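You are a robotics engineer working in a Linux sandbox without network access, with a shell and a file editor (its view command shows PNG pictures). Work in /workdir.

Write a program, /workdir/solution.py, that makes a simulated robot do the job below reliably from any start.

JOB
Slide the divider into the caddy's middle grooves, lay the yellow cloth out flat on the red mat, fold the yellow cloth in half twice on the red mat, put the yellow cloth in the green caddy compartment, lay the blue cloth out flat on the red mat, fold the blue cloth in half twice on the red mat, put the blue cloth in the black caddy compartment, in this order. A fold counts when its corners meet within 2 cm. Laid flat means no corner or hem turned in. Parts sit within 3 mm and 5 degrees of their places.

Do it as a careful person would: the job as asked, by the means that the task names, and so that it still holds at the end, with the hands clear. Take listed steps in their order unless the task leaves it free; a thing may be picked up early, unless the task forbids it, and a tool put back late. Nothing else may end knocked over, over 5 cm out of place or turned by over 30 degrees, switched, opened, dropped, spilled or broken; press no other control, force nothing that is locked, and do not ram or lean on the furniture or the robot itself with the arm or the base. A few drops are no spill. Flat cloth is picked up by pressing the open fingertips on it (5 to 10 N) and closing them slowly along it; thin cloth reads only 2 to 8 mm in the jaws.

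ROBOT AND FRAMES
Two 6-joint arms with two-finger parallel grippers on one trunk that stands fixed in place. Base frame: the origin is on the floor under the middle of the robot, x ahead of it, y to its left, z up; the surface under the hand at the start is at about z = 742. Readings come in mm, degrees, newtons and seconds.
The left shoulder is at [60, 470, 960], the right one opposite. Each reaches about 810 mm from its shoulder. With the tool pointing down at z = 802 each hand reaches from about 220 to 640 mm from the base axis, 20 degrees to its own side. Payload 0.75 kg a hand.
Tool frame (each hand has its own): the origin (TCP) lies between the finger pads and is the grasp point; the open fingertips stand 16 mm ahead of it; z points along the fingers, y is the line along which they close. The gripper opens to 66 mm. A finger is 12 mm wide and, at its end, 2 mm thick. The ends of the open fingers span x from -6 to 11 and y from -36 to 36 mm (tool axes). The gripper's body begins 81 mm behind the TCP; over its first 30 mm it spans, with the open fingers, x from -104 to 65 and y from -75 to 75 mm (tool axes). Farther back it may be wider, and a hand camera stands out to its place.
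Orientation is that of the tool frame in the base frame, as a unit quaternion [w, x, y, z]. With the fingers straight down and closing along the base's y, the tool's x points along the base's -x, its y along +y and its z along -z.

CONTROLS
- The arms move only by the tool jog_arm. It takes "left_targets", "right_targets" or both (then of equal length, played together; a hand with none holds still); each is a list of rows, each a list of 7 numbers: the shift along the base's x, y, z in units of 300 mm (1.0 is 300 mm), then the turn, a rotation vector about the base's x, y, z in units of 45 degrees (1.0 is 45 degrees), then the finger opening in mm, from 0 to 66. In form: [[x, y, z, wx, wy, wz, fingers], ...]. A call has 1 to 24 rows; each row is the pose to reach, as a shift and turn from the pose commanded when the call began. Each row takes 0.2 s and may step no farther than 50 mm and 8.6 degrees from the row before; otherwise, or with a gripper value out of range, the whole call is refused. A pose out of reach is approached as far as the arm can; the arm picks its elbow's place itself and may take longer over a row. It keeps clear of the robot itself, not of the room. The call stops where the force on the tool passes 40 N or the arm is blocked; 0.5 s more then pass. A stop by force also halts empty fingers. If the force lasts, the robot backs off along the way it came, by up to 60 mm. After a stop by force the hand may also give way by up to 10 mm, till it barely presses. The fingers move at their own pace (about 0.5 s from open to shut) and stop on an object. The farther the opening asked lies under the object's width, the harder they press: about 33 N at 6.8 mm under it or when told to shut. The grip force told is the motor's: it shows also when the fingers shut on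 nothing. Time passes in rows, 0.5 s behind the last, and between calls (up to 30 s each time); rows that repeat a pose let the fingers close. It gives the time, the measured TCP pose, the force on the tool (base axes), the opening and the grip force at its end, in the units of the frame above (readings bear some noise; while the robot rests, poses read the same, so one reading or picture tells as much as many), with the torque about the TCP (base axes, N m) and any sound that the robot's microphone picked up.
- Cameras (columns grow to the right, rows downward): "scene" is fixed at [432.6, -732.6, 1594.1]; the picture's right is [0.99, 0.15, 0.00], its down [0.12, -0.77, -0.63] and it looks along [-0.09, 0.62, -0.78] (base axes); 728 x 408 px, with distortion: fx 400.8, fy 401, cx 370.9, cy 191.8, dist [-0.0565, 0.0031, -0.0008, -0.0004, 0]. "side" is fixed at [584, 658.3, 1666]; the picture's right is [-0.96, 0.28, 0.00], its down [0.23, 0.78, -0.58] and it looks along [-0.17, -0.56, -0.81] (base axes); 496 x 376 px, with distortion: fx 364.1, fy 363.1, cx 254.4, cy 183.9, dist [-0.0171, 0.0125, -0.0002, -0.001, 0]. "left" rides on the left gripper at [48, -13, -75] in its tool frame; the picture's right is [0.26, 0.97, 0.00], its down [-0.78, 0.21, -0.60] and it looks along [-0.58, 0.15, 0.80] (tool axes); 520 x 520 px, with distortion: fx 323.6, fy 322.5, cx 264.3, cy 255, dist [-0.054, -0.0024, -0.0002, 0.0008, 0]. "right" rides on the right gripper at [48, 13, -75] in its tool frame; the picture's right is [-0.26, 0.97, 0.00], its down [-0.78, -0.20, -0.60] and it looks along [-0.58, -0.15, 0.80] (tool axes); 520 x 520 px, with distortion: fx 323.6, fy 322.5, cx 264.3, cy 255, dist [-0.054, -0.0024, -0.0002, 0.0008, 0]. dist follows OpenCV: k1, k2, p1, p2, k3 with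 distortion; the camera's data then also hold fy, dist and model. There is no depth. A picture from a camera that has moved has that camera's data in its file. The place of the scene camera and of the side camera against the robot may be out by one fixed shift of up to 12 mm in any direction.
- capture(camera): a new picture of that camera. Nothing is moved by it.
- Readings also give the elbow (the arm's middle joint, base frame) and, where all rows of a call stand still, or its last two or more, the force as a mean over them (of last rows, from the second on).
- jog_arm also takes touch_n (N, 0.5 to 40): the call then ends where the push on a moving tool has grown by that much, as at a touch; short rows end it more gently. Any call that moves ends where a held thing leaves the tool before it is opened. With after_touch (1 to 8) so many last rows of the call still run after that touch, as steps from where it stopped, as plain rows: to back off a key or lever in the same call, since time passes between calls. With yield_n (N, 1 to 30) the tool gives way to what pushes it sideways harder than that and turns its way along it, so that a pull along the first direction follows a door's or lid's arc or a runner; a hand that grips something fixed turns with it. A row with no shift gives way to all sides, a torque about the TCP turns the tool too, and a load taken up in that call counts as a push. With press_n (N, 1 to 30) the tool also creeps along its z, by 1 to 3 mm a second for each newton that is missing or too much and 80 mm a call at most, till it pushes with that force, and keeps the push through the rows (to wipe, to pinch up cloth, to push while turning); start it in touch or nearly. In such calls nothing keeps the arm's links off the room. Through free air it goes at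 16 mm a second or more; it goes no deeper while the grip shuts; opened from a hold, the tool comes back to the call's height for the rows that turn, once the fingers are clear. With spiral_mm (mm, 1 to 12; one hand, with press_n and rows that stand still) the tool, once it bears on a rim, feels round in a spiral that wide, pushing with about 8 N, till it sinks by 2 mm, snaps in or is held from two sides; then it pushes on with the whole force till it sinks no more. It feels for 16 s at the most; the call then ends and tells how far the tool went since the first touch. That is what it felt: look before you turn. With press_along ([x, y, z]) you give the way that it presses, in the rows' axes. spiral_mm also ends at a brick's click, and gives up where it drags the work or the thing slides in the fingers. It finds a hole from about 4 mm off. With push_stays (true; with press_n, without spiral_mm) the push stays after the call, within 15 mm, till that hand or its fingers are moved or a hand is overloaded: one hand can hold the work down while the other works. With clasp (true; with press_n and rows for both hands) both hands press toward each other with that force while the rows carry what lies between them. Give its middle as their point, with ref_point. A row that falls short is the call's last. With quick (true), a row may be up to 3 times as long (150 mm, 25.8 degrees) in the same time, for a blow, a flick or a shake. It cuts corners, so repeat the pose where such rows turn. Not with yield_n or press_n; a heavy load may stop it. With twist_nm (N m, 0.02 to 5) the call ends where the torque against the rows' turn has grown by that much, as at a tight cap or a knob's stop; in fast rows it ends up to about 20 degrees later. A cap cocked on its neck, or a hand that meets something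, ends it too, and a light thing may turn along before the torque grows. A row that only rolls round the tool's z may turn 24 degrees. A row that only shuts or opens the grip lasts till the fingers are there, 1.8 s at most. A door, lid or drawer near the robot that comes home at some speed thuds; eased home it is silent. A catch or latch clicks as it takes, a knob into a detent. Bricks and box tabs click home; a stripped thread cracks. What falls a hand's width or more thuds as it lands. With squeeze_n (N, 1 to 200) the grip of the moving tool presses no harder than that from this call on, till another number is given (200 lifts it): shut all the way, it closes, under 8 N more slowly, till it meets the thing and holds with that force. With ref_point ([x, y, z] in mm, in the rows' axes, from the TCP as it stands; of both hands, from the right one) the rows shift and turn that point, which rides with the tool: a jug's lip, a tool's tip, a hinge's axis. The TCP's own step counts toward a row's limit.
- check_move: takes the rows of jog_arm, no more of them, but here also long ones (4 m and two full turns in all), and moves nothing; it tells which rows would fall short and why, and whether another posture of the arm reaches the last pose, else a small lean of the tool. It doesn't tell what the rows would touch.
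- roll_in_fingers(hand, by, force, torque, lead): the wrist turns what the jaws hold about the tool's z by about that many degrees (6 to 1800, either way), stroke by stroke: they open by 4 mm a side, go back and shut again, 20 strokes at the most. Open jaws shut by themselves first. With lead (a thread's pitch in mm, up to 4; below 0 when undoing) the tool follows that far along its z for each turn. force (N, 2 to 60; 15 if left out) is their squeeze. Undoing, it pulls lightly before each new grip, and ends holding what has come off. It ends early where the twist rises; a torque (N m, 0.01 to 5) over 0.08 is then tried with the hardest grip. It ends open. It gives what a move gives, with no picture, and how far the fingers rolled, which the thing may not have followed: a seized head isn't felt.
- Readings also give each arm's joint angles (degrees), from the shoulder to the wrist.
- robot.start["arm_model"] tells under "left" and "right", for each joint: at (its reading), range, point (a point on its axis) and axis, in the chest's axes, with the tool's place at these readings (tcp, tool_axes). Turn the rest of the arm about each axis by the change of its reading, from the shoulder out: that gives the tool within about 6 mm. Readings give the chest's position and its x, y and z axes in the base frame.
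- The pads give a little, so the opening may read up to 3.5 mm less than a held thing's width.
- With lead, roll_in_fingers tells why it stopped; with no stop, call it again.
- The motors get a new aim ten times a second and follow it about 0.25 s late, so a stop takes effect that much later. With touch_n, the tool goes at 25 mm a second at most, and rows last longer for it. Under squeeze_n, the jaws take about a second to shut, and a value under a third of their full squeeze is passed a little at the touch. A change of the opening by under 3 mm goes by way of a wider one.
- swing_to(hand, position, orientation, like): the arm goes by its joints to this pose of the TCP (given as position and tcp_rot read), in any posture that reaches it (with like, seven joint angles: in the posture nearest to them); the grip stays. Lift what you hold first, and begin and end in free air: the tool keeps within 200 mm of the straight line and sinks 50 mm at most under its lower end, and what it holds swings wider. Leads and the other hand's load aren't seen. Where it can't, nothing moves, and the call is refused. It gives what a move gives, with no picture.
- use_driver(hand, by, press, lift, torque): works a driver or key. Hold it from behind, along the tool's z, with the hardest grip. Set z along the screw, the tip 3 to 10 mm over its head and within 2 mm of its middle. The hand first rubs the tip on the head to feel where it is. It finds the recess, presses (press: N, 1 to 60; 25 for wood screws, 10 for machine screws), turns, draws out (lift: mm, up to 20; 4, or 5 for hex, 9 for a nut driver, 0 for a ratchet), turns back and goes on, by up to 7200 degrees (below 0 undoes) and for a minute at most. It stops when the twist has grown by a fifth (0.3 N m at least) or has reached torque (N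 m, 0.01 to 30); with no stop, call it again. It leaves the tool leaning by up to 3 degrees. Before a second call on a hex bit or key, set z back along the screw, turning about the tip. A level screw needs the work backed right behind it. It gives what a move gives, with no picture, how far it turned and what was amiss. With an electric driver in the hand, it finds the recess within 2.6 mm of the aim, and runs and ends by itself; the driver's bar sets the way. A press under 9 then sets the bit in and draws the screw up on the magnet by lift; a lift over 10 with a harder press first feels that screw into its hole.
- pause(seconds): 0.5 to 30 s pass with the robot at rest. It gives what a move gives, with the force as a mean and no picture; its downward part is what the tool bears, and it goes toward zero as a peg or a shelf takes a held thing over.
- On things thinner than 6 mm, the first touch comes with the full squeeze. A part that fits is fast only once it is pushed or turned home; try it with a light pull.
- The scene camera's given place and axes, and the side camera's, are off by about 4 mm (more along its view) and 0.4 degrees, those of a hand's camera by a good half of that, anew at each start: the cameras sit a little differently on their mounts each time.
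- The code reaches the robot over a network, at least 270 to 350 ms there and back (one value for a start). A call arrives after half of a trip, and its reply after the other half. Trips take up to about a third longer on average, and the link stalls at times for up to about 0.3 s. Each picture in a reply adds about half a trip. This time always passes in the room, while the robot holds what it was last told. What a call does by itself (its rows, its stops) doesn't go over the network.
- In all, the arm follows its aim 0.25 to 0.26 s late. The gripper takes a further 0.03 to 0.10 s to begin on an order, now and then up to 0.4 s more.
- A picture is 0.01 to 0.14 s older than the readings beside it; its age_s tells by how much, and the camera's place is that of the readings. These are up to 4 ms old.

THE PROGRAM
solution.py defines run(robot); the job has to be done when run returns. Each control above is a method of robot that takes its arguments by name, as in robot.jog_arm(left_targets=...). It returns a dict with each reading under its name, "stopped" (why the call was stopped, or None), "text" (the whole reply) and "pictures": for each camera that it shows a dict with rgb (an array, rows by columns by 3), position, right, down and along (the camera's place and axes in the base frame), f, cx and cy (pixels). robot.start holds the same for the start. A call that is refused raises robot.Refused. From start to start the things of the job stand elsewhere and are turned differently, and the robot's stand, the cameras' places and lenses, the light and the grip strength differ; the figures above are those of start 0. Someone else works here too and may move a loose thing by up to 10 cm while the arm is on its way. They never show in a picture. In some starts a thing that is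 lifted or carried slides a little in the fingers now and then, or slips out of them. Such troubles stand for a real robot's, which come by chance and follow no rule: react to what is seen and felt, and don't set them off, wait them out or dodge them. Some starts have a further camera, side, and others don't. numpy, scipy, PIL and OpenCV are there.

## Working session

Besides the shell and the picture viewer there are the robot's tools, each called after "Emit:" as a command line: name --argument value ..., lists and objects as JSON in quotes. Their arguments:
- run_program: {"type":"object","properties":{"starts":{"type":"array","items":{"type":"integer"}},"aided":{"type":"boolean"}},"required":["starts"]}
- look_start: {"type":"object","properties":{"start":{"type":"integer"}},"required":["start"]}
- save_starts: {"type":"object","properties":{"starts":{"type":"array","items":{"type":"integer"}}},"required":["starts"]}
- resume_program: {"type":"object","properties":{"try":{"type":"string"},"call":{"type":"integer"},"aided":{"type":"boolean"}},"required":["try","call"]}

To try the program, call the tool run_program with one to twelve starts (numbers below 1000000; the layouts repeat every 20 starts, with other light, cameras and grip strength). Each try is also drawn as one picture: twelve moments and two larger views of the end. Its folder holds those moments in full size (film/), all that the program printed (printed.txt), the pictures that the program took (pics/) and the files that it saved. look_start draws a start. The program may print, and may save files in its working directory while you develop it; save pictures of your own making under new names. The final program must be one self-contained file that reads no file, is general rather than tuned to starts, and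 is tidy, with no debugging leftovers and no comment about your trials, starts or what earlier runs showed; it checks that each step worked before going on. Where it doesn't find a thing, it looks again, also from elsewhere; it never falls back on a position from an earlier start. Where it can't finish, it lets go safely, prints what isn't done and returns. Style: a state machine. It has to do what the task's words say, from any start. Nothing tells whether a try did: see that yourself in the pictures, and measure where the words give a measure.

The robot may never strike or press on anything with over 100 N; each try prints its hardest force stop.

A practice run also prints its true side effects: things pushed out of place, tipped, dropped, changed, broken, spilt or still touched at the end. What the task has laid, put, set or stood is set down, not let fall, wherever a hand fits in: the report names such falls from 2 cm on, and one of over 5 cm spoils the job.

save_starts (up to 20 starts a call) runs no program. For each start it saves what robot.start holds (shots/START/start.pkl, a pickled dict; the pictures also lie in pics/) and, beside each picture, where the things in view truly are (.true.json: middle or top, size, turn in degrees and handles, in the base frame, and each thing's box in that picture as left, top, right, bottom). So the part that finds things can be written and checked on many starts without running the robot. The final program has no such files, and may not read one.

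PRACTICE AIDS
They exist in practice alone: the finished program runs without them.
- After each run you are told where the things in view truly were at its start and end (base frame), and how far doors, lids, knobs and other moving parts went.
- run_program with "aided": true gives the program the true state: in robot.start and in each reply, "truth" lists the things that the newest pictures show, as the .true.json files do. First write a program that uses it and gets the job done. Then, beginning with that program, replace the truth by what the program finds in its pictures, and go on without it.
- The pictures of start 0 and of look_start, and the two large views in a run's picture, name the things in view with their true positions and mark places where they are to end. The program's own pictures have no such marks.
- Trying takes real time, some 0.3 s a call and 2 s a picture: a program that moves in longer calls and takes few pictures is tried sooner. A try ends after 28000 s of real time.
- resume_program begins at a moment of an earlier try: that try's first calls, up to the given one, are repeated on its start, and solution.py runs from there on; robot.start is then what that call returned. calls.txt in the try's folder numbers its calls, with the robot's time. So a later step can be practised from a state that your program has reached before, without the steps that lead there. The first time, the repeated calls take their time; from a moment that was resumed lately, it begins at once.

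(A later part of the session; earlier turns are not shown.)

```bash
cd /workdir; sed -n 275,365p src/f_cloth_job.py; cat src/d1_cloth_sight.py
```

```text
        """Lay a cloth that stays bunched within reach of both hands, to take it anew."""
        rig, hand = self.rig, self.holder
        rig.park(OTHER[hand])
        rig.move({hand: [Pose([x, self.lane - 15, MAT_Z + height], rig.pose(hand).yaw, grip=0)
                         for x, height in ((520, 270), (345, 45))]}, step=32)
        self.start_again()
        return "peel" if self.visits["gather"] % 3 else "inspect"

    def take_neighbour(self):
        """Take the trailing tip, which is a corner next to the held one, and lay the cloth open."""
        hand, anchor = OTHER[self.holder], self.rig.pose(self.holder).tip[:2]
        if not self.see({hand: lookout(self.rig, self.mat, hand, 30, 130, 1010, 110)}, fixed=True):
            return self.start_again()

        def outer_hem(corner):
            return max(corner.runs, key=lambda end: unit(end - corner.tip) @ unit(corner.tip - anchor)) - corner.tip

        def cost(corner):
            fits = corner.tip[0] - anchor[0] > 150 and 200 < length(corner.tip - anchor) < CLOTH + 10
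            return (length(outer_hem(corner)) < 90) * 0.7 + (not fits) * 9 - (corner.tip[0] - anchor[0] - 200) / 100

        corner = self.best_corner(hand, cost)
        if corner is None or corner.doubt + cost(corner) > 5 or len(self.missed) > 2:
            self.missed = []
            return "draw_out"
        turn_by = wrap(90 - heading(SIDE[hand] * (corner.tip - anchor)))
        if not (self.take({hand: corner}, {hand: unit(outer_hem(corner))}, PINCH, turn_by, 14)
                if length(outer_hem(corner)) >= 90 else self.take_along_hem(hand, corner, PINCH, turn_by, 14)):
            return "take_neighbour"
        lay(self.rig, (598, self.lane), 90, np.clip(held_gap(self.rig), CLOTH - 76, CLOTH - 24), 255, -345)
        self.smoothed = 0
        return self.start_again()

    def smooth(self):
        """Lift the cloth by its near hem and draw it flat."""
        corners = self.near_corners()
        hem = corners["left"].tip - corners["right"].tip
        self.smoothed += 1
        if not self.take(corners, dict.fromkeys(HANDS, left_of(unit(hem))), PINCH, wrap(90 - heading(hem)), 10):
            return "inspect"
        if not lay(self.rig, (284, self.lane), 90, held_gap(self.rig) + 6, 240, 330):
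            return self.start_again()
        let_go(self.rig, HANDS, PINCH + 12)
        self.last, self.slid, self.tended = "smooth", 0, np.zeros(4, int)
        return "inspect"

    def shortfall(self):
        """By how much the cloth is shorter than it should be from its near hem to its far one."""
        quad = Quad(self.chart)
        lines = np.linspace(quad.corners[0], quad.corners[1], 31)[1:-1]
        steps = np.arange(-40, 360)[:, None] * unit(quad.middles[2] - quad.middles[0])
        return CLOTH - min(self.chart.covers(start + steps).sum() for start in lines[1:-1])

    def slide_by_side(self, side, distance):
        """Slide the cloth by two of its corners, outward over the side between them, squaring it up on the way."""
        shape = Folded(self.chart)
        outward, tips = -shape.inwards[side], shape.tips[[side, side + 1]]
        along, ahead = left_of(outward), tips[:, 0] * np.sign(outward[0])
        astray = self.lane - (tips + distance * outward)[:, 1].mean()
        aside = np.clip(astray - np.clip(astray, -12, 12), -0.4 * distance, 0.4 * distance)
        poses, shifts = {}, {}
        for hand in HANDS:
            k = np.argmax(SIDE[hand] * tips[:, 1])
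            inside = along * (1 - 2 * k)
            shifts[hand] = (distance + np.clip(ahead.max() - ahead[k] - 15, 0, 45)) * outward - 8 * inside + [0, aside]
            poses[hand] = wiping(self.rig, hand, tips[k] + 22 * inside - 15 * outward, shifts[hand])
        sweep(self.rig, poses, shifts)

    def unroll(self):
        """Slide the cloth away from its tucked hem, which clings to the mat and rolls out."""
        room = 640 - self.chart.outline()[0][:, 0].max()
        self.slide_by_side(2, max(min(2 * self.shortfall() + 10, room), 20))
        self.last, self.slid = "unroll", self.slid + 1
        return "inspect"

    def pull(self):
        """Slide the cloth back, which draws the last wrinkles out."""
        reaches = self.chart.outline()[0][:, 0]
        wanted = max(2 * self.shortfall() + 10, reaches.max() - self.mat.origin[0] - MAT_HALF[0] + 30)
        self.slide_by_side(0, max(min(wanted, reaches.min() - 265), 20))
        self.last = "pull"
        return "inspect"

    def worst_corner(self):
        """The number of the spread cloth's corner that most needs turning out, or None."""
        excess = Quad(self.chart).missing - np.select([self.tended == 0, self.tended < len(self.CORNER_CARE)], [6.5, 8.5], 99)
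        return int(excess.argmax()) if excess.max() > 0 else None

    def tend_corner(self):
        """The hand for the worst corner, the place where its tip belongs, the way inward, and how much is missing."""
        quad, worst = Quad(self.chart), self.worst_corner()


# ---------------------------------------------------------------- the cloth as seen from above

class Chart:
    """Where a cloth lies, from several views, on a grid of millimetres in the mat's frame."""

    LOW = np.array([-270, -222])
    HIGH = np.array([330, 520])

    def __init__(self, mat, colour, views, z=MAT_Z + 1.5):
        self.mat = mat
        local = np.stack(np.meshgrid(*map(np.arange, self.LOW, self.HIGH), indexing="ij"), axis=-1)
        points = np.concatenate([mat.world(local), np.full((*local.shape[:2], 1), z)], axis=-1)
        on_mat = (np.abs(local) < MAT_HALF - 2).all(axis=-1)
        cloth_votes, bare_votes = np.zeros((2, *on_mat.shape))
        for view in views:
            seen = view.colours_at(points)
            cloth = self.cloth_in(seen, colour)
            other = seen.is_blue() if colour == "yellow" else seen.is_yellow()
            bare = ~cloth & (seen.is_mat() | other | (seen.is_table() & ~on_mat))
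            weight = view.sharpness_at(points)
            cloth_votes += weight * cloth
            bare_votes += weight * bare
        self.bare = bare_votes * 1.5 > cloth_votes
        self.mask = ndimage.binary_fill_holes(largest_part(morph(cloth_votes > bare_votes * 1.5, cv2.MORPH_OPEN, 2)))
        self.area = int(self.mask.sum())
        self.middle = mat.world(np.argwhere(self.mask).mean(axis=0) + self.LOW) if self.area else None

    @staticmethod
    def cloth_in(seen, colour):
        if colour == "yellow":
            core = morph(seen.is_yellow(), cv2.MORPH_OPEN, 2)
            return morph(core, cv2.MORPH_DILATE, 4) & (seen.blue < -0.55) & (seen.bright > 25)
        core = morph(morph(seen.is_blue(), cv2.MORPH_OPEN, 2), cv2.MORPH_CLOSE, 11) & ~seen.is_mat()
        rim = morph(core, cv2.MORPH_DILATE, 4) & morph(seen.is_mat(), cv2.MORPH_DILATE, 6)
        return core | (rim & (seen.red < 0.28) & (seen.bright > 50))

    def cells(self, xy):
        return np.moveaxis(self.mat.local(xy) - self.LOW, -1, 0)

    def covers(self, xy):
        return ndimage.map_coordinates(self.mask, self.cells(np.atleast_2d(xy)), order=0)

    def is_bare(self, xy):
        return ndimage.map_coordinates(self.bare, self.cells(np.atleast_2d(xy)), order=0)

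    def has_left(self, earlier):
        """Whether the cloth has gone from where an earlier chart showed it."""
        return (morph(earlier.mask, cv2.MORPH_ERODE, 15) & self.bare).sum() > 1200

    def outline(self):
        """Points a millimetre apart, anticlockwise, and whether bare ground is seen next to each."""
        contour = max(cv2.findContours(self.mask.astype(np.uint8), cv2.RETR_EXTERNAL, cv2.CHAIN_APPROX_NONE)[0], key=len)
        points = self.mat.world(contour[:, 0, ::-1] + self.LOW)
        if cv2.contourArea(points.astype(np.float32), oriented=True) < 0:
            points = points[::-1]
        points = ndimage.gaussian_filter1d(points, 1.5, axis=0, mode="wrap")
        points = np.vstack([points, points[:1]])
        run = np.r_[0, np.cumsum(np.linalg.norm(np.diff(points, axis=0), axis=1))]
        points = np.column_stack([np.interp(np.arange(run[-1]), run, points[:, k]) for k in (0, 1)])
        along = np.roll(points, -3, axis=0) - np.roll(points, 3, axis=0)
        outward = along[:, ::-1] * [1, -1] / np.linalg.norm(along, axis=1, keepdims=True)
        return points + 0.5 * outward, self.is_bare(points + 6 * outward)

    def corners(self, reach=38):
        """The outline's corners, judged by so many millimetres of it on either side."""
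        points, free = self.outline()
        arm = round(0.57 * reach)
        ahead, behind = np.roll(points, -arm, axis=0) - points, points - np.roll(points, arm, axis=0)
        bend = wrap(np.degrees(np.arctan2(ahead[:, 1], ahead[:, 0]) - np.arctan2(behind[:, 1], behind[:, 0])))
        peaks = np.nonzero((bend > 35) & (bend == ndimage.maximum_filter1d(bend, 2 * arm + 1, mode="wrap")))[0]
        return [Corner(np.roll(points, -k, axis=0), np.roll(free, -k), reach) for k in peaks]


def fit_line(points):
    middle = points.mean(axis=0)
    way = np.linalg.svd(points - middle, full_matrices=False)[2][0]
    way = way * np.sign(way @ (points[-1] - points[0]))
    return middle, way, float(np.std((points - middle) @ left_of(way)))


def meeting(point, way, other_point, other_way):
    return point + way * ((other_point - point) @ left_of(other_way)) / (way @ left_of(other_way) + 1e-9)


class Corner:
    """A point of the outline with the two edges that leave it; the cloth lies to the left of the first."""

    def __init__(self, points, free, reach):
        self.reach = reach
        sides = points, np.roll(points[::-1], 1, axis=0)
        lines = [fit_line(side[3 + reach // 16:reach]) for side in sides]
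        self.edges = [line[1] for line in lines]
        self.angle = (heading(self.edges[1]) - heading(self.edges[0])) % 360
        crossing = meeting(*lines[0][:2], *lines[1][:2])
        self.bluntness = length(crossing - points[0]) + lines[0][2] + lines[1][2]
        self.tip = crossing if length(crossing - points[0]) < 7 else points[0]
        self.inward = toward(heading(self.edges[0]) + self.angle / 2)
        self.free = float(np.r_[free[:reach], free[-reach:]].mean())
        self.runs = [self.straight_run(side) for side in sides]

    @staticmethod
    def straight_run(side):
        """The farthest point to which the outline keeps near a straight line."""
        end = 30
        for k in range(35, min(len(side) // 2, 420), 5):
            if np.abs((side[:k] - side[0]) @ left_of(unit(side[k] - side[0]))).max() > 4 + 0.025 * k:
                break
            end = k
        return side[end]

    @property
    def doubt(self):
        """Near zero for a true corner of the cloth that lies flat."""
        return abs(self.angle - 90) / 20 + self.bluntness / 4 + 4 * (1 - self.free)


class Quad:
    """The four-sided figure nearest to a cloth's outline; side k runs anticlockwise from corner k."""

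    def __init__(self, chart):
        points, free = chart.outline()
        box = cv2.boxPoints(cv2.minAreaRect(points.astype(np.float32))).astype(float)
        if cv2.contourArea(box.astype(np.float32), oriented=True) < 0:
            box = box[::-1]
        lines = [self.side_near(points, start, end) for start, end in zip(box, np.roll(box, -1, axis=0))]
        corners = np.array([meeting(*lines[k - 1], *lines[k]) for k in range(4)])
        self.corners = np.roll(corners, -int(np.argmin(corners[:, 0] + np.roll(corners[:, 0], -1))), axis=0)
        self.edges = np.roll(self.corners, -1, axis=0) - self.corners
        self.sides = np.linalg.norm(self.edges, axis=1)
        self.middles = self.corners + self.edges / 2
        self.missing = np.linalg.norm(points - self.corners[:, None], axis=2).min(axis=1)
        depths = [(points - corner) @ left_of(unit(edge)) for corner, edge in zip(self.corners, self.edges)]
        self.ragged = float(np.abs(np.min(depths, axis=0)).max())
        between = np.linalg.norm(points - self.corners[:, None], axis=2).min(axis=0) > 35
        self.wavy = float(np.abs(np.min(depths, axis=0))[between].max(initial=0))
        self.free = float(free.mean())

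    @staticmethod
    def side_near(points, start, end):
        way = unit(end - start)
        share, depth = (points - start) @ way / length(end - start), (points - start) @ left_of(way)
        near = (np.abs(share - 0.5) < 0.42) & (depth < min(0.4 * depth.max(), 0.4 * length(end - start)))
        return fit_line(points[near])[:2] if near.sum() > 10 else (start, way)


class Folded:
    """A folded cloth's four tips, numbered like a Quad's corners, and the middles of its edges."""

    def __init__(self, chart):
        points, free = chart.outline()
        (x, y), self.size, angle = cv2.minAreaRect(points.astype(np.float32))
        ways = [toward(wrap(angle, 90) + 135 + 90 * k) for k in range(4)]
        places = [int(np.argmax(points @ way)) for way in ways]
        self.tips = points[places]
        self.sides = np.linalg.norm(np.roll(self.tips, -1, axis=0) - self.tips, axis=1)
        self.middles, self.inwards, self.bulges = [], [], []
        for start, end in zip(places, np.roll(places, -1)):
            edge = np.roll(points, -start, axis=0)[:(end - start) % len(points) + 1]
            along = unit(edge[-1] - edge[0])
            self.middles.append(edge[np.argmin(np.abs((edge - (edge[0] + edge[-1]) / 2) @ along))])
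            self.inwards.append(left_of(along))
            self.bulges.append(float(np.abs((edge - edge[0]) @ left_of(along)).max()))
        self.free = float(free.mean())

    def top_corner(self, view, tip, z):
        """The way from a tip to the corner of the top layer, whose hems are the innermost in a close view."""
        along = unit(self.tips[(tip + 1) % 4] - self.tips[tip] + left_of(self.tips[tip] - self.tips[tip - 1]))
        ways, depths = np.array([left_of(along), along]), np.zeros(2)
        for k in (0, 1, 0):
            start = 18 + depths[1 - k]
            depths[k] = max([0] + hems_in(view, at(self.tips[tip], z), ways[1 - k], ways[k], np.arange(start, start + 50)))
        return depths @ ways


def hems_in(view, tip, along, inward, runs):
    """How far inside a tip the thin dark lines begin that run along an edge of the cloth."""
    depths = np.arange(-16, 64, 0.5)
    spots = tip + runs[:, None, None] * at(along, 0) + depths[:, None] * at(inward, 0)
    pixels = view.project(spots.reshape(-1, 3)).reshape(len(runs), -1, 2)
    light = np.log(view.sample(view.rgb.max(axis=2) * view.clear, pixels) + 5)
    outer, inner, depths = light[:, :-8], light[:, 8:], depths[4:-4]
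    dark = np.clip(10 * (np.minimum(outer, inner) - light[:, 4:-4]) - 2 * np.abs(outer - inner), -0.5, 1)
    found = []
    while True:
        totals = dark.copy()
        for k in range(1, len(runs)):
            totals[k] += ndimage.maximum_filter1d(totals[k - 1], 3)
        if totals[-1].max() < 0.48 * len(runs):
            return found
        line = [depths[totals[-1].argmax()]]
        for row in totals[-2::-1]:
            line.insert(0, depths[np.where(np.abs(depths - line[0]) < 0.6, row, -np.inf).argmax()])
        dark[np.abs(depths - np.array(line)[:, None]) <= 2] = -0.2
        found.append(np.polyfit(runs, line, 1)[1])
```

```bash
cd /workdir; cat src/e1_handling.py; cat dev/t30.py dev/t31.py; cat dev/e28.py
```

```text
# ---------------------------------------------------------------- pinching and laying cloth

CLOTH = 296.0
PINCH = 48.0
DOWN = [0, 0, -1]


def pinch_at(rig, hand, xy, closing, opening, turn_by=0.0, z=MAT_Z):
    """The pose for a pinch there that leaves the wrist room to turn by so much, or None."""
    arm = rig.arms[hand]
    liked = arm.radial(xy) - np.clip(turn_by / 2, -70, 70)
    off = wrap(heading(closing) + 90 - liked, 180)
    for yaw in (liked + off, liked + off - math.copysign(180, off)):
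        pose = arm.leaning(at(xy, z + 1), yaw, level=True, grip=opening)
        if pose and arm.within_turn(xy, yaw) == yaw and (
                not rig.holds(OTHER[hand]) or rig.clearance({hand: pose}) > 5):
            return pose
    return None


def tilted(pose, way, degrees):
    """The pose with the fingertip on that side lower than the other."""
    closing = unit(pose.matrix[:2, 1])
    return pose.but(lean=pose.lean - degrees * closing * np.sign(closing @ way)).with_tip_at(pose.tip)


def edge_pinch(rig, hand, edge, inward, bite, tilt, turn_by=0.0):
    """A pinch with one fingertip on the mat, which takes all the layers at an edge, or None."""
    opening = bite + 13
    pose = pinch_at(rig, hand, edge + inward * (bite - opening / 2), inward, opening, turn_by)
    if pose is None:
        return None
    arm, pose = rig.arms[hand], tilted(pose, -inward, tilt)
    way = left_of(inward) * np.sign(left_of(inward) @ toward(arm.radial(edge)))
    return pose.but(lean=pose.lean + (arm.least_lean(arm.read_of(pose), way, 20) or 0) * way).with_tip_at(pose.tip)


def corner_pinch(rig, hand, corner, closing, opening, turn_by, depth=12.0):
    """A pinch so deep inside a corner, along a hem or the diagonal, as near to a direction as the arm can do it."""
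    angle = math.radians(np.clip(corner.angle, 20, 170))
    choices = [(corner.tip + corner.inward * depth * min(1 / math.sin(angle / 2), 2.0), corner.inward)]
    for k, hem in enumerate(corner.edges):
        inside = left_of(hem) * (1 - 2 * k)
        choices.append((corner.tip + depth * inside + hem * (depth + np.clip(depth / math.tan(angle), 0, 18)), hem))
    poses = (pinch_at(rig, hand, outer + way * opening / 2, way, opening, turn_by)
             for outer, way in sorted(choices, key=lambda choice: -abs(choice[1] @ closing)))
    return next((pose for pose in poses if pose is not None), None)


def viewing(pose):
    """The pose drawn back so that its camera sees the place of the pinch."""
    return pose.but(by=pose.matrix @ [25, 0, -115])


def apart(rig, poses, free=HANDS):
    """Two hands' poses, the free ones leaning about their level fingertips until the grippers are clear of each other."""
    for lean in range(0, 32, 2):
        leaning = dict(poses)
        for hand in free:
            pose, way = poses[hand], toward(poses[hand].yaw)
            way = way * np.sign(way @ (poses[OTHER[hand]].tip - pose.tip)[:2])
            leaning[hand] = pose.but(lean=pose.lean + lean * way).with_tip_at(pose.tip)
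        if rig.clearance(leaning) > 18:
            break
    return leaning


def line_pinch(rig, hand, spot, inward, camera_inside=False):
    """A pinch across a line at one of its ends, or None."""
    arm, tip = rig.arms[hand], at(spot, MAT_Z + 1)
    pose = Pose(tip, heading(inward) + 180 * camera_inside, grip=PINCH).with_tip_at(tip)
    lean = arm.least_lean(arm.read_of(pose), inward, 38)
    if lean is None:
        return None
    return pose.but(lean=(lean + min(lean, 2)) * inward).with_tip_at(tip + at(inward, 0.3) * min(lean, 5))


def touch_down(rig, poses, slopes=None, heights=(38, 19, 0)):
    """Glide the fingertips onto the cloth. No joint turns back on the way, so each stretch makes up for the last one's lag."""
    outs = {hand: toward(rig.arms[hand].radial(pose.tip)) for hand, pose in poses.items()}
    slopes = slopes or {hand: 0.3 * (out + SIDE[hand] * left_of(out)) for hand, out in outs.items()}
    for height in heights:
        ways = {hand: [pose.but(by=at(height * slopes[hand], height))] for hand, pose in poses.items()}
        if height == heights[0]:
            ways = {hand: [way[0].but(by=at(22 * unit(slopes[hand]), 52))] + way for hand, way in ways.items()}
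        if rig.move(ways, step=30 if height == heights[0] else 7):
            return False
        if any(length((rig.pose(hand).tip - way[-1].tip)[:2]) > 20 for hand, way in ways.items()):
            return False
    return True


def lift_off(rig, hands, height=70):
    rig.move({hand: rig.pose(hand).but(by=height * UP) for hand in hands})


def pressed_lag(rig, hand, shift):
    """By how much pressing fingertips stay behind in a shift: only the turn of the whole arm lags."""
    sideways = toward(rig.arms[hand].radial(rig.pose(hand).position) + 90)
    return 14 * sideways * np.clip(sideways @ shift / 6, -1, 1)


def wiping(rig, hand, spot, shift):
    """The pose of shut fingertips at a spot, from which they can slide by a shift, or None."""
    outermost = max(spot, spot + shift, key=lambda xy: length(xy - rig.arms[hand].shoulder[:2]))
    pose = rig.arms[hand].leaning(at(outermost, MAT_Z + 1), -SIDE[hand] * 60, grip=3.0)
    return pose and pose.with_tip_at(at(spot, MAT_Z + 1))


def sweep(rig, poses, shifts, rest=3):
    """Press the fingertips on the cloth and slide them, which takes its top layer along."""
    if None in poses.values():
        return
    if touch_down(rig, poses):
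        count = max(math.ceil(max(map(length, shifts.values())) / 9), 4)
        steps = [(0, 0)] * rest + [(k / count, min(k / 2, 1)) for k in range(1, count + 1)] + [(1, 1), (1, 0.3)]
        rig.jog({hand: [rig.read(hand).but(by=at(share * shift + lead * pressed_lag(rig, hand, shift), 0))
                        for share, lead in steps] for hand, shift in shifts.items()}, press_n=4, press_along=DOWN)
    lift_off(rig, poses)


def pinch(rig, poses, shifts=None, press=7):
    """Press the open fingertips on the cloth and close them, shifting meanwhile. Gives whether all hold it."""
    if not touch_down(rig, poses):
        return False
    rows = {}
    for hand, pose in poses.items():
        shift = (shifts or {}).get(hand, np.zeros(2))
        lag = pressed_lag(rig, hand, shift)
        rows[hand] = [rig.read(hand).but(grip=pose.grip * (1 - share), by=at(share * shift + min(3 * share, 1) * lag, 0))
                      for share in np.r_[np.zeros(6), np.arange(1, 7) / 6, 1, 1]]
    rig.jog(rows, press_n=press, press_along=DOWN, squeeze_n=40)
    if any(rig.opening(hand) > 7 for hand in poses):
        rig.jog({hand: [rig.read(hand)] * 2 for hand in poses}, press_n=7, press_along=DOWN)
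    for _ in range(2):
        slack = [hand for hand in poses if rig.opening(hand) > (5 if rig.squeeze(hand) > 15 else 0.6)]
        if slack:
            rig.jog({hand: [rig.read(hand).but(grip=grip) for grip in (rig.opening(hand) + 1.5, 0, 0)] for hand in slack})
    return all(map(rig.holds, poses))


def unpinch(rig, hands, opening):
    """Open the fingers while they press, which draws the pinched ridge flat, and lift them."""
    shares = (0, 0, 0.2, 0.4, 0.6, 0.8, 1, 1)
    shut = [hand for hand in hands if rig.arms[hand].grip == 0]
    if shut:
        rig.jog({hand: [rig.read(hand).but(grip=opening * share) for share in shares] for hand in shut},
                press_n=6, press_along=DOWN)
    lift_off(rig, hands, 50)


def shake(rig, hand):
    """Shake the folds out of a hanging cloth."""
    heights = 80, 80, -40, 80, 80, -40, 80, 80, -40, 80, 0, 0
    rig.jog({hand: [rig.read(hand).but(by=height * UP) for height in heights]}, quick=True)


def held_gap(rig):
    return length(rig.pose("left").tip - rig.pose("right").tip)


def lay(rig, end, chord, span, hang, travel, tilts=(0, 0)):
    """Let the cloth hang between both hands, and lay it down by drawing it along to an end.

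    The line from the right hand to the left turns to the heading chord. A travel above zero goes
    to the left of that line. The hem lands on a gentle slope, so that it trails. The fingers tilt
    back by the first angle on a way toward their shoulder, else by the second. Gives whether both
    hands still hold.
    """
    now = {hand: rig.pose(hand) for hand in HANDS}
    line = (now["left"].tip - now["right"].tip)[:2]
    middle = now["right"].tip[:2] + line / 2
    turn_by = wrap(chord - heading(line))
    path = travel * toward(chord + 90)
    start = end - path

    def poses(spot, height, gap, turned=1, tilted_by=0):
        pair = {}
        for hand, arm in rig.arms.items():
            tip = at(spot + SIDE[hand] * gap / 2 * toward(heading(line) + turned * turn_by), MAT_Z + height)
            back = tilted_by * tilts[int(path @ toward(arm.radial(tip)) >= 0)] * unit(path)
            pair[hand] = Pose(tip, arm.within_turn(tip, now[hand].yaw + turned * turn_by), -back, 0).with_tip_at(tip)
        return apart(rig, pair)

    rise = [poses(middle, 100, np.clip(length(line), span - 25, span) - 6, 0.1),
            poses((middle + start) / 2, hang + 60, span - 8, 0.7), poses(start, hang + 35, span - 6)]
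    fall = [poses(start + share * path, height, span - 4, tilted_by=share)
            for share, height in ((1 - (hang - 50) / abs(travel), hang - 40), (1, 7 + hang / 30))]
    for pairs, step, rest in ((rise, 40, 2), (fall, 20 + hang / 18, 0)):
        if rig.move({hand: [pair[hand] for pair in pairs] for hand in HANDS}, step, rest) or not all(map(rig.holds, HANDS)):
            return False
    return True


def let_go(rig, hands, opening, z=MAT_Z + 4, away=(0.0, 0.0)):
    """Bring the fingertips down to a height, open them, and draw them out of the cloth."""
    ways = {}
    for hand in hands:
        now = rig.pose(hand)
        upright = now.but(lean=(0, 0)) if now.tip[2] > z + 60 and rig.clearance({}) > 90 else now
        down = upright.with_tip_at(at(now.tip, min(z, now.tip[2])))
        opened = down.but(grip=opening)
        ways[hand] = [down, opened, opened, opened.but(by=at(away, 0) - 20 * down.matrix[:, 2]),
                      opened.but(by=at(away, 30) - 45 * down.matrix[:, 2])]
    if ways and rig.move(ways, step=36):
        rig.jog({hand: [rig.read(hand).but(grip=opening, by=height * UP) for height in (0, 0, 0, 25, 50)] for hand in hands})
from lib import *
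import re, os
items=[]
for run in sorted(glob.glob('/workdir/runs/03[1-4]_start*')):
    for c,p,r in fix_casts(run):
        m=re.search(r' corner (\d) (\d+) (.*)',r['tag'])
        if m: items.append((run[-3:]+' '+r['tag'][0]+' '+r['tag'].split()[0][8:],p,{'reading':r['reading']},int(m.group(1)),float(m.group(2)),np.array(m.group(3).split(),float).reshape(4,2)))
pickle.dump(items,open('/tmp/corners.pkl','wb')); print(len(items),[i[0] for i in items])
from lib import *
import re,sys
ims=[]
for name,p,r,tip,z,tips in pickle.load(open('/tmp/corners.pkl','rb')):
    if not re.search(sys.argv[1],name): continue
    c=tips[tip]+22*unit(tips.mean(0)-tips[tip]); S=4.0
    im=ortho(p,c[0]-40,c[0]+40,c[1]-40,c[1]+40,z,S); im=(255*(im/255.)**0.75).astype(np.uint8)
    P=lambda xy:(int((c[1]+40-xy[1])*S),int((c[0]+40-xy[0])*S))
    f=Folded.__new__(Folded); f.tips=tips; v=hand_view(p,r,'right')
    if hasattr(f,'corner_pair'): lo,top=f.corner_pair(v,tip,z,'yellow' if name[4]=='y' else 'blue')
    else: lo=tips[tip]; top=lo+f.top_corner(v,tip,z)
    cv2.circle(im,P(lo),4,(255,0,255),1); cv2.circle(im,P(top),4,(0,255,0),1)
    cv2.line(im,(10,312),(90,312),(255,255,255),2)
    cv2.putText(im,'%s %.0f'%(name,length(top-lo)),(5,22),0,0.75,(0,255,0),2); ims.append(im)
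grid(ims,int(sys.argv[2]),'/workdir/pics/o.png',int(sys.argv[3]))
_gap = ClothJob.corner_gap
def corner_gap(self, tip, floor):
    t = Folded(self.chart).tips
    self.rig.robot.tag = ' corner %d %.0f ' % (tip, floor + 5) + ' '.join('%.1f' % v for v in t.ravel())
    out = _gap(self, tip, floor); self.rig.robot.tag = ''; self.note = (-self.stray[1]).round().tolist()
    return out
ClothJob.corner_gap = corner_gap
_best = ClothJob.best_corner
def best_corner(self, hand, cost, *a):
    c = _best(self, hand, cost, *a)
    if 'tail' in STATE[0]: self.note = c and (round(c.doubt, 1), round(cost(c), 1), round(length(self.tail()[1])))
    return c
ClothJob.best_corner = best_corner
_tend = ClothJob.tend_corner
def tend_corner(self):
    self.note = self.worst_corner(), Quad(self.chart).missing.round().tolist()
    return _tend(self)
ClothJob.tend_corner = tend_corner
_pinch = pinch
def pinch(rig, poses, shifts=None, press=7):
    out = _pinch(rig, poses, shifts, press)
    say('PINCH', STATE[0], out, [(h, rig.opening(h), rig.squeeze(h), (rig.pose(h).tip - poses[h].tip).round(1).tolist()) for h in poses])
    return out

_ct = ClothJob.check_twice
def check_twice(self):
    out = _ct(self); self.packed = True
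    return 'inspect' if K in (2, 6, 10) else 'peel'
ClothJob.check_twice = check_twice
_tb = ClothJob.take_beneath
def take_beneath(self):
    snap(self.rig, ['scene'], 'flipped')
    return 'draw_out' if K in (1, 5, 9) else _tb(self)
ClothJob.take_beneath = take_beneath
_sm = ClothJob.smooth
def smooth(self):
    if getattr(self, 'packed', 0) and self.rig.reading['clock'] > 430: return 'done'
    return _sm(self)
ClothJob.smooth = smooth
_un = ClothJob.unroll
ClothJob.unroll = lambda self: 'done' if getattr(self, 'packed', 0) else _un(self)
def _no_divider(j):
    j.caddy = Caddy([*j.mat.world([5, -405]), 0, 0, 0]); j.green_side = -1; return True
DividerJob.work = _no_divider
def experiment(robot):
    global CLOCK, K, REAL; CLOCK = 500; REAL = 1500; K = (start_number(robot) - 270) % 12
    Job.STEPS = {k: Job.STEPS[k] for k in ('set_divider', 'stow_yellow' if K in (3, 7) else 'stow_blue')}
    _run(robot)
```

```bash
cd /workdir; cat src/c_arm.py; cat dev/hook.py
```

```text
# ---------------------------------------------------------------- arms

FINGER_PARTS = np.array([[(x, y, z) for z, xs, ys in part for x in xs for y in ys] for part in (
    ((17, (-8, 9), (-1.5, 4)), (-50, (-18, 24), (-1, 30))), ((-32, (-15, 21), (8, 60)), (-62, (-20, 26), (0, 60))))])


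class Pose:
    """A hand's place, its heading about the vertical, the lean of its fingers and their opening."""

    def __init__(self, position, yaw, lean=(0.0, 0.0), grip=None):
        self.position = np.array(position, float)
        self.yaw = float(yaw)
        self.lean = np.array(lean, float)
        self.grip = grip

    @classmethod
    def of(cls, position, matrix, near_yaw):
        fingers = matrix[:, 2]
        lean = unit(fingers[:2]) * math.degrees(math.acos(np.clip(-fingers[2], -1, 1)))
        upright = turn([-lean[1], lean[0], 0]) @ matrix
        return cls(position, near_yaw + wrap(heading(-upright[:2, 0]) - near_yaw), lean)

    @property
    def matrix(self):
        return tool(self.yaw, length(self.lean), heading(self.lean))

    @property
    def tip(self):
        return self.position + self.matrix @ FINGERTIP

    def but(self, position=None, yaw=None, lean=None, grip=None, by=(0, 0, 0)):
        return Pose((self.position if position is None else position) + np.asarray(by, float),
                    self.yaw if yaw is None else yaw, self.lean if lean is None else lean,
                    self.grip if grip is None else grip)

    def with_tip_at(self, tip):
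        return self.but(by=np.asarray(tip, float) - self.tip)

    def blend(self, other, share):
        return Pose(self.position + share * (other.position - self.position),
                    self.yaw + share * (other.yaw - self.yaw), self.lean + share * (other.lean - self.lean),
                    self.grip + share * (other.grip - self.grip))


class Arm:
    """One arm's geometry, and a model of how far its readings lie from the truth.

    The model holds six joint offsets, a shift of the base and the hand camera's seat. It is learnt
    from the edges of the mat in the hand camera's pictures.
    """

    SPAN = 588.0
    PRIOR = np.r_[1.0, 0.5, 0.6, 2.5, 1.6, 2.2, 10.0, 10.0, 2.0, 2.6, 1.5, 2.6, 0.2, 0.2, 0.1]
    BALLS = np.array([[0, 50, -98, 33], [0, -50, -98, 33], [-80, 0, -85, 33], [-40, 0, -110, 25], [45, 0, -88, 27],
                      [0, 0, -105, 40], [0, 0, -150, 42], [0, 25, -50, 25], [0, -25, -50, 25], [0, 0, -5, 30]])
    SLACK = np.diag([0.4, 0.4, 0.4, 0.05, 0.05, 0.05]) ** 2

    def __init__(self, hand, start):
        model = start["arm_model"][hand]
        points = np.array(model["point"], float)
        self.hand = hand
        self.shoulder = points[1] + start["chest position"]
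        self.upper = length(points[3] - points[1])
        self.fore = length(points[5] - points[3])
        self.wrist_to_tcp = length(np.array(model["tcp"]) - points[5])
        self.grip = OPEN
        self.information = np.diag(self.PRIOR ** -2.0)
        self.evidence = np.zeros(len(self.PRIOR))
        self.errors = np.zeros(len(self.PRIOR))

    def radial(self, position):
        return heading(np.asarray(position)[:2] - self.shoulder[:2])

    def within_turn(self, position, yaw):
        """The heading nearest to this one that the wrist reaches there without going round."""
        radial = self.radial(position)
        return float(np.clip(yaw, radial - 165, radial + 165))

    def elbow_for(self, wrists):
        """Where the elbow stands, upward, for wrists at these places."""
        way = wrists - self.shoulder
        flat = np.linalg.norm(way[..., :2], axis=-1, keepdims=True)
        span = np.clip(np.linalg.norm(way, axis=-1, keepdims=True), 50, self.upper + self.fore - 1)
        rise = (np.arctan2(way[..., 2:], flat)
                + np.arccos((self.upper ** 2 + span ** 2 - self.fore ** 2) / (2 * self.upper * span)))
        return self.shoulder + self.upper * (np.cos(rise) * way * [1, 1, 0] / flat + np.sin(rise) * UP)

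    def bulk(self, pose):
        """Middles and radii of balls that fill the gripper and the forearm."""
        matrix = pose.matrix
        wrist = pose.position - self.wrist_to_tcp * matrix[:, 2]
        forearm = np.linspace(wrist, self.elbow_for(wrist), 7)
        return np.vstack([pose.position + self.BALLS[:, :3] @ matrix.T, forearm]), np.r_[self.BALLS[:, 3], [48] * 7]

    def joint_axes(self, pose):
        fingers = pose.matrix[:, 2]
        wrist = pose.position - self.wrist_to_tcp * fingers
        elbow = self.elbow_for(wrist)
        across = unit(np.cross(UP, wrist - self.shoulder))
        forearm = unit(wrist - elbow)
        return [(UP, self.shoulder), (across, self.shoulder), (across, elbow),
                (forearm, wrist), (unit(np.cross(forearm, fingers)), wrist), (fingers, wrist)]

    def least_lean(self, read, way, most):
        """How much farther a pose has to lean that way for the arm to reach it, or None."""
        extra = np.arange(0, most, 1.0)
        leans = np.radians(read.lean + extra[:, None] * way)
        sizes = np.linalg.norm(leans, axis=1, keepdims=True) + 1e-9
        fingers = np.c_[leans / sizes * np.sin(sizes), -np.cos(sizes)]
        wrists = read.tip - (self.wrist_to_tcp + FINGERTIP[2]) * fingers
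        elbows = self.elbow_for(wrists)
        forearms = (wrists - elbows) / self.fore
        across = np.cross(UP, unit(read.tip - self.shoulder))
        fits = ((np.linalg.norm(wrists - self.shoulder, axis=1) < self.SPAN)
                & (elbows[:, 2] > self.shoulder[2] + 0.22 * self.upper)
                & (np.cross(forearms, fingers) @ across > 0.17) & ((forearms * fingers).sum(axis=1) > -0.5))
        return float(extra[fits.argmax()]) if fits.any() else None

    def within_reach(self, read):
        out = toward(self.radial(read.tip))
        extra = self.least_lean(read, out, 95)
        return read.but(lean=read.lean + extra * out).with_tip_at(read.tip) if extra else read

    def leaning(self, tip, yaw, level=False, least=0.0, grip=None):
        """The most upright pose with the fingertips there, or None; if level, both are at one height."""
        out = toward(self.radial(tip))
        way = toward(yaw) * np.sign(toward(yaw) @ out + 1e-9) if level else out
        pose = Pose(tip, yaw, least * way, grip).with_tip_at(tip)
        extra = self.least_lean(self.read_of(pose), way, 38 - least if level else 95)
        return None if extra is None else pose.but(lean=(least + extra + min(extra, 2)) * way).with_tip_at(tip)

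    def aiming(self, target, yaw, tilt, distance, sight=None):
        """A pose whose camera has a point clear of the fingers, on a line of sight so far off the vertical."""
        way = toward(yaw if sight is None else sight)
        pose = Pose(target, yaw, tilt * way - 13 * toward(yaw), OPEN)
        down, ahead = distance * toward(tilt)
        return pose.but(by=at(-ahead * way, down) - pose.matrix @ [48, 0, -75])

    def error_terms(self, pose, camera=None):
        """How each of the model's numbers shifts and turns the tool, or else its camera, about the TCP."""
        terms = np.zeros((6, len(self.PRIOR)))
        for k, (axis, point) in enumerate(self.joint_axes(pose)):
            terms[:, k] = np.r_[np.radians(np.cross(axis, pose.position - point)), axis]
        terms[:3, 6:9] = np.eye(3)
        if camera is not None:
            terms[:3, 9:12] = pose.matrix
            for k, axis in enumerate(pose.matrix.T):
                terms[:, 12 + k] = np.r_[np.radians(np.cross(axis, pose.position - camera)), axis]
        return terms

    def _moved(self, pose, sign):
        error = sign * self.error_terms(pose) @ self.errors
        return Pose.of(pose.position + error[:3], turn(error[3:]) @ pose.matrix, pose.yaw).but(grip=pose.grip)

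    def true_of(self, read):
        return self._moved(read, 1)

    def read_of(self, true):
        return self._moved(true, -1)

    def learn(self, view, read, mat):
        fit = fit_to_mat(view, mat, read.position, 20.0, 6.0)
        if fit is None:
            return False
        terms = self.error_terms(read, view.position)
        noise = 0.2 * fit[1] + self.SLACK
        surprise = fit[0] - terms @ self.errors
        spread = noise + terms @ np.linalg.solve(self.information, terms.T)
        if surprise @ np.linalg.solve(spread, surprise) > 60:
            return False
        self.information += terms.T @ np.linalg.solve(noise, terms)
        self.evidence += terms.T @ np.linalg.solve(noise, fit[0])
        self.errors = np.linalg.solve(self.information, self.evidence)
        return True

    def place_camera(self, view, read):
        error = self.error_terms(read, view.position) @ self.errors
        view.correct(error[:3], turn(error[3:]), read.position)


class Rig:
    """The robot: moves given as true poses, and pictures with true camera poses."""

    def __init__(self, robot):
        self.robot = robot
        self.reading = robot.start
        self.arms = {hand: Arm(hand, robot.start) for hand in HANDS}
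        self.fixed = {name: None for name in ("scene", "side") if name in robot.start["pictures"]}
        self.casts = {}

    def read(self, hand):
        w, x, y, z = self.reading[hand + "_tcp_rot"]
        position = np.array(self.reading[hand + "_position"], float)
        pose = Pose.of(position, Rotation.from_quat([x, y, z, w]).as_matrix(), self.arms[hand].radial(position))
        return pose.but(grip=self.arms[hand].grip)

    def pose(self, hand):
        return self.arms[hand].true_of(self.read(hand))

    def opening(self, hand):
        return float(self.reading[hand + "_opening"])

    def clearance(self, poses):
        """The gap between the two grippers and forearms; a hand with no pose given stays as it is."""
        (left, left_radii), (right, right_radii) = (self.arms[hand].bulk(poses.get(hand) or self.pose(hand))
                                                    for hand in HANDS)
        return float((np.linalg.norm(left[:, None] - right, axis=2) - left_radii[:, None] - right_radii).min())

    def way_aside(self, hand):
        """The way that takes a hand up and out to its own side."""
        now = self.pose(hand)
        return [now.but(by=UP * max(0, 900 - now.position[2])), Pose([350, SIDE[hand] * 400, 1050], -SIDE[hand] * 45)]

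    def park(self, hand):
        return self.move({hand: self.way_aside(hand)})

    def untangle(self, hand):
        """Swing an arm whose wrist has flipped over back to its usual posture."""
        joints = self.reading[hand + "_joint angles"]
        if abs(joints[4]) < 100 and joints[5] > -5:
            return
        self.move({hand: self.pose(hand).but(by=80 * UP)})
        x, y, z, w = Rotation.from_matrix(tool(-SIDE[hand] * 45)).as_quat()
        self.reading = self.robot.swing_to(hand=hand, position=[380.0, SIDE[hand] * 300, 1020.0],
                                           orientation=[w, x, y, z], like=[28, 0, 0, 100, 0, 80, -17])

    def picture(self, camera):
        view = View(self.robot.capture(camera=camera)["pictures"][camera], self.casts.get(camera))
        self.casts[camera] = view.cast
        return view

    def look(self, camera, learn_from=None):
        view = self.picture(camera)
        if camera in HANDS:
            if learn_from is not None:
                self.arms[camera].learn(view, self.read(camera), learn_from)
            self.arms[camera].place_camera(view, self.read(camera))
            pose = self.pose(camera)
            for part in FINGER_PARTS + [0, self.opening(camera) / 2, 0]:
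                for side in (1, -1):
                    view.blank_out(pose.position + part * [1, side, 1] @ pose.matrix.T)
        elif self.fixed[camera] is not None:
            view.correct(self.fixed[camera][:3], turn(self.fixed[camera][3:]), view.position)
        return view

    def calibrate(self, mat):
        """Learn from the mat's edges where the hands and all the cameras truly are."""
        for x, y, z, yaw, lean in ((-150, 170, 900, -35, 0), (-40, 200, 880, -70, 24), (170, 210, 900, -135, 0),
                                   (50, 220, 960, -105, 0), (-110, 200, 1064, -62, 0)):
            self.move({hand: self.arms[hand].leaning(at(mat.world([x, y * side]), z), yaw * side, least=lean, grip=OPEN)
                       for hand, side in SIDE.items()})
            for hand in HANDS:
                self.look(hand, mat)
        for camera in self.fixed:
            view = self.picture(camera)
            fit = fit_to_mat(view, mat, view.position, 12.0, 0.5)
            self.fixed[camera] = fit and fit[0]

    def jog(self, rows, **options):
        """Play rows of poses as they are to be read, as shifts from the present readings."""
        targets = {}
        for hand, poses in rows.items():
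            now = self.read(hand)
            targets[hand + "_targets"] = [
                [*map(float, (pose.position - now.position) / 300),
                 *map(float, turn_vector(pose.matrix @ now.matrix.T) / 45), float(np.clip(pose.grip, 0, OPEN))]
                for pose in poses]
        try:
            self.reading = self.robot.jog_arm(**targets, **options)
        except self.robot.Refused as refusal:
            return str(refusal)
        for hand, poses in rows.items():
            self.arms[hand].grip = poses[-1].grip
        return self.reading["stopped"]

    def pause(self, seconds):
        self.reading = self.robot.pause(seconds=seconds)

    def rows_along(self, ways, step):
        """Rows that take the hands together through their true poses, leaning where the reach asks for it."""
        rows = [{hand: self.read(hand) for hand in ways}]
        for k in range(max(map(len, ways.values()))):
            goals = {}
            for hand, way in ways.items():
                goal = self.arms[hand].read_of(way[min(k, len(way) - 1)])
                radial = self.arms[hand].radial(goal.position)
                goals[hand] = goal.but(yaw=radial + wrap(goal.yaw - radial),
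                                       grip=rows[-1][hand].grip if goal.grip is None else goal.grip)
            for row in steps_between(rows[-1], goals, step, 7.0):
                row = {hand: self.arms[hand].within_reach(pose) for hand, pose in row.items()}
                rows += steps_between(rows[-1], row, 48.0, 8.0)
        return rows[1:]

    def move(self, ways, step=44.0, rest=0, **options):
        """Take the hands through their true poses. Gives why they stopped short, or None."""
        rows = self.rows_along({hand: way if isinstance(way, list) else [way] for hand, way in ways.items()}, step)
        gap = min(self.clearance({hand: self.arms[hand].true_of(pose) for hand, pose in row.items()}) for row in rows)
        idle = [hand for hand in HANDS if hand not in ways and self.arms[hand].grip > 0]
        if idle and gap < min(40, self.clearance({}) - 3):
            self.park(idle[0])
        elif gap < min(-12, self.clearance({}) - 3):
            return "the other arm is in the way"
        rows += rows[-1:] * rest
        for _ in range(len(rows) // 20 + 4):
            now = {hand: self.read(hand) for hand in ways}
            now = {hand: pose.but(yaw=rows[0][hand].yaw + wrap(pose.yaw - rows[0][hand].yaw))
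                   for hand, pose in now.items()}
            rows = steps_between(now, rows[0], 49.0, 8.2) + rows[1:]
            stopped = self.jog({hand: [row[hand] for row in rows[:24]] for hand in ways}, **options)
            cut = re.search(r"in row (\d+).*left the tool|out of reach.*?row (\d+)", self.reading["text"])
            if stopped and "left the tool" not in stopped:
                return stopped
            if cut and stopped and any(rows[0][hand].grip == rows[-1][hand].grip == 0 and not self.holds(hand)
                                       for hand in ways):
                return stopped
            rows = rows[int(cut.group(1) or cut.group(2)) if cut else 24:]
            if not rows:
                return None
        return "out of reach" if any(length(self.read(hand).tip - rows[-1][hand].tip) > 30 for hand in ways) else None

    def holds(self, hand):
        return self.arms[hand].grip == 0 and self.opening(hand) > 0.6 and self.squeeze(hand) > 1.0

    def squeeze(self, hand):
        return float(self.reading[hand + "_gripper_force"])

    def load(self, hand):
        return -float(self.reading[hand + "_contact_force"][2])


def steps_between(starts, goals, step, twist):
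    """Even steps of the hands from one set of poses to another."""
    count = 1
    for hand, start in starts.items():
        goal = goals[hand]
        turned = math.hypot(goal.yaw - start.yaw, length(goal.lean - start.lean))
        turned *= 1 + max(length(start.lean), length(goal.lean)) / 300
        count = max(count, math.ceil(length(goal.position - start.position) / step), math.ceil(turned / twist))
    return [{hand: start.blend(goals[hand], k / count) for hand, start in starts.items()} for k in range(1, count + 1)]


# ---- development hooks
import pickle, time, traceback, os, json, glob, sys
np.set_printoptions(suppress=True, precision=1, linewidth=170)
STATE = ['start']
def stack_tag():
    names = []; f = sys._getframe(1)
    while f:
        names.append(f.f_code.co_name); f = f.f_back
    skip = {'stack_tag', 'call', 'jog', 'move', 'look', 'picture', '_logged_look', '_logged_jog', '_logged_move', 'wrapped', 'work', 'run', 'experiment', '<module>', '<listcomp>', '<dictcomp>', 'snap', 'see_mat', 'take_along_hem', 'lay_by_near_hem', 'slide_by_side', '_run'}
    names = names[:names.index('work')] if 'work' in names else names[:6]
    names = [n for n in names if n not in skip][::-1]
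    return STATE[0] + ' ' + '.'.join(names[1:])
class Logged:
    def __init__(s, robot):
        s._r = robot; s.start = robot.start; s.Refused = robot.Refused; s.log = []; s.n = 0; s.t0 = time.time(); s.last = robot.start; s.tag = ''
    def __getattr__(s, name):
        f = getattr(s._r, name)
        def call(**kw):
            t = time.time()
            rep = f(**kw); s.n += 1; tag = stack_tag() + s.tag
            if name == 'capture':
                s.log.append(('cap', kw['camera'], dict(rep, reading=s.last, tag=tag, n=s.n)))
            else:
                if 'clock' in rep: s.last = rep
                s.log.append((name, kw, dict(rep, tag=tag, n=s.n, real=time.time() - t)))
            return rep
        return call
def say(*more):
    with open('trace.txt', 'a') as f: print(*more, file=f)
_jog = Rig.jog
def _logged_jog(rig, rows, **k):
    before = rig.reading['clock']; out = _jog(rig, rows, **k); r = rig.reading
    say('#%d %s t=%.1f n%d' % (rig.robot.n, stack_tag(), r['clock'], len(list(rows.values())[0])), (r['stopped'] or '')[:80], 'REACH' if 'out of reach' in r['text'] else '',
        *['| %s tip%s aim%s yaw%.0f lean%s F%s o%.1f g%.0f' % (h[0], rig.pose(h).tip, rig.arms[h].true_of(rows[h][-1]).tip, rig.pose(h).yaw, rig.pose(h).lean.round(), np.array(r[h + '_contact_force']).round(), r[h + '_opening'], r[h + '_gripper_force']) for h in rows])
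    return out
Rig.jog = _logged_jog
_move0 = Rig.move
def _logged_move(rig, *a, **k):
    out = _move0(rig, *a, **k)
    if out: say('   MOVE', stack_tag(), out[:200])
    return out
Rig.move = _logged_move
_look = Rig.look
def _logged_look(self, camera, *a, **k):
    v = _look(self, camera, *a, **k)
    p = self.robot.log[-1][2]['pictures'][camera]
    p['raw'] = {k: p[k] for k in ('position', 'right', 'down', 'along')}
    p['position'] = v.position; p['right'], p['down'], p['along'] = v.axes; p['cast'] = v.cast
    return v
Rig.look = _logged_look
def snap(rig, cams, tag):
    rig.robot.tag = ' ' + tag
    for c in cams: rig.look(c)
    rig.robot.tag = ''
def start_number(robot):
    return int(os.getcwd().split('start')[-1].split('_')[0])
def checkpoint(rig, name, **extra):
    pickle.dump(dict(arms={h: a.__dict__ for h, a in rig.arms.items()}, fixed=rig.fixed, casts=rig.casts, n=rig.robot.n, **extra), open('cp_%s.pkl' % name, 'wb'))
def wrap_states(cls):
    for name in [n for n in cls.LIMITS if hasattr(cls, n)]:
        def make(name, f):
            def wrapped(self):
                STATE[0] = '%s:%s%d' % (getattr(self, 'colour', 'd')[0], name, self.visits[name])
                if time.time() - self.rig.robot.t0 > globals().get('REAL', 1e9) + (420 if STATE[0][0] == 'b' and re.search('hem|twice|crease|check|stow|packet|tidy', name) else 0) or self.rig.reading['clock'] > globals().get('CLOCK', 1e9) + (120 if re.search('hem|twice|check|stow|packet', name) else 80 if re.search('fold|comb|turn_out', name) or getattr(self, 'last', '') == 'corner' else 0):
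                    say('== CLOCK'); self.visits[name] = 999; return name
                out = f(self); more = ''
                if name in ('inspect', 'check_once', 'check_twice', 'check_stowed') and self.chart is not None and self.chart.area > 3000:
                    q = Quad(self.chart)
                    more = '%dk %s m%.0f r%.0f' % (self.chart.area // 1000, q.sides.round().astype(int), q.missing.max(), q.ragged) + ('@%d' % q.missing.argmax() if self.chart.area > 83000 else '')
                    if name != 'inspect':
                        fo = Folded(self.chart); more = '%.1fk %s b%s' % (self.chart.area / 1000, fo.sides.round().astype(int), np.round(fo.bulges).astype(int))
                    say('   corners', q.corners.round().tolist(), 'free %.2f' % q.free)
                say('==', STATE[0], '->', out, 't=%.0f real=%.0f' % (self.rig.reading['clock'], time.time() - self.rig.robot.t0), more, self.__dict__.pop('note', ''))
                return out
            return wrapped
        setattr(cls, name, make(name, getattr(cls, name)))
for _c in Machine.__subclasses__(): wrap_states(_c)
_cal = Rig.calibrate
def _logged_cal(rig, mat):
    _cal(rig, mat); say('calibrated', mat.origin, rig.arms['left'].errors, rig.arms['right'].errors, rig.fixed); checkpoint(rig, 'start', mat=mat.__dict__)
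Rig.calibrate = _logged_cal
_run = globals().get('run')
def run(robot):
    robot = Logged(robot)
    try:
        (globals().get('experiment') or _run)(robot)
    except Exception:
        traceback.print_exc(file=open('trace.txt', 'a')); print(traceback.format_exc()[-600:])
    finally:
        for e in robot.log:
            if e[2].get('pictures'):
                e[2]['pictures'] = {c: dict(p, rgb=None, jpg=cv2.imencode('.jpg', np.ascontiguousarray(np.asarray(p['rgb'])[:, :, ::-1]), [cv2.IMWRITE_JPEG_QUALITY, 97, cv2.IMWRITE_JPEG_SAMPLING_FACTOR, cv2.IMWRITE_JPEG_SAMPLING_FACTOR_444])[1]) for c, p in e[2]['pictures'].items()}
        pickle.dump(robot.log, open('log.pkl', 'wb'))
```

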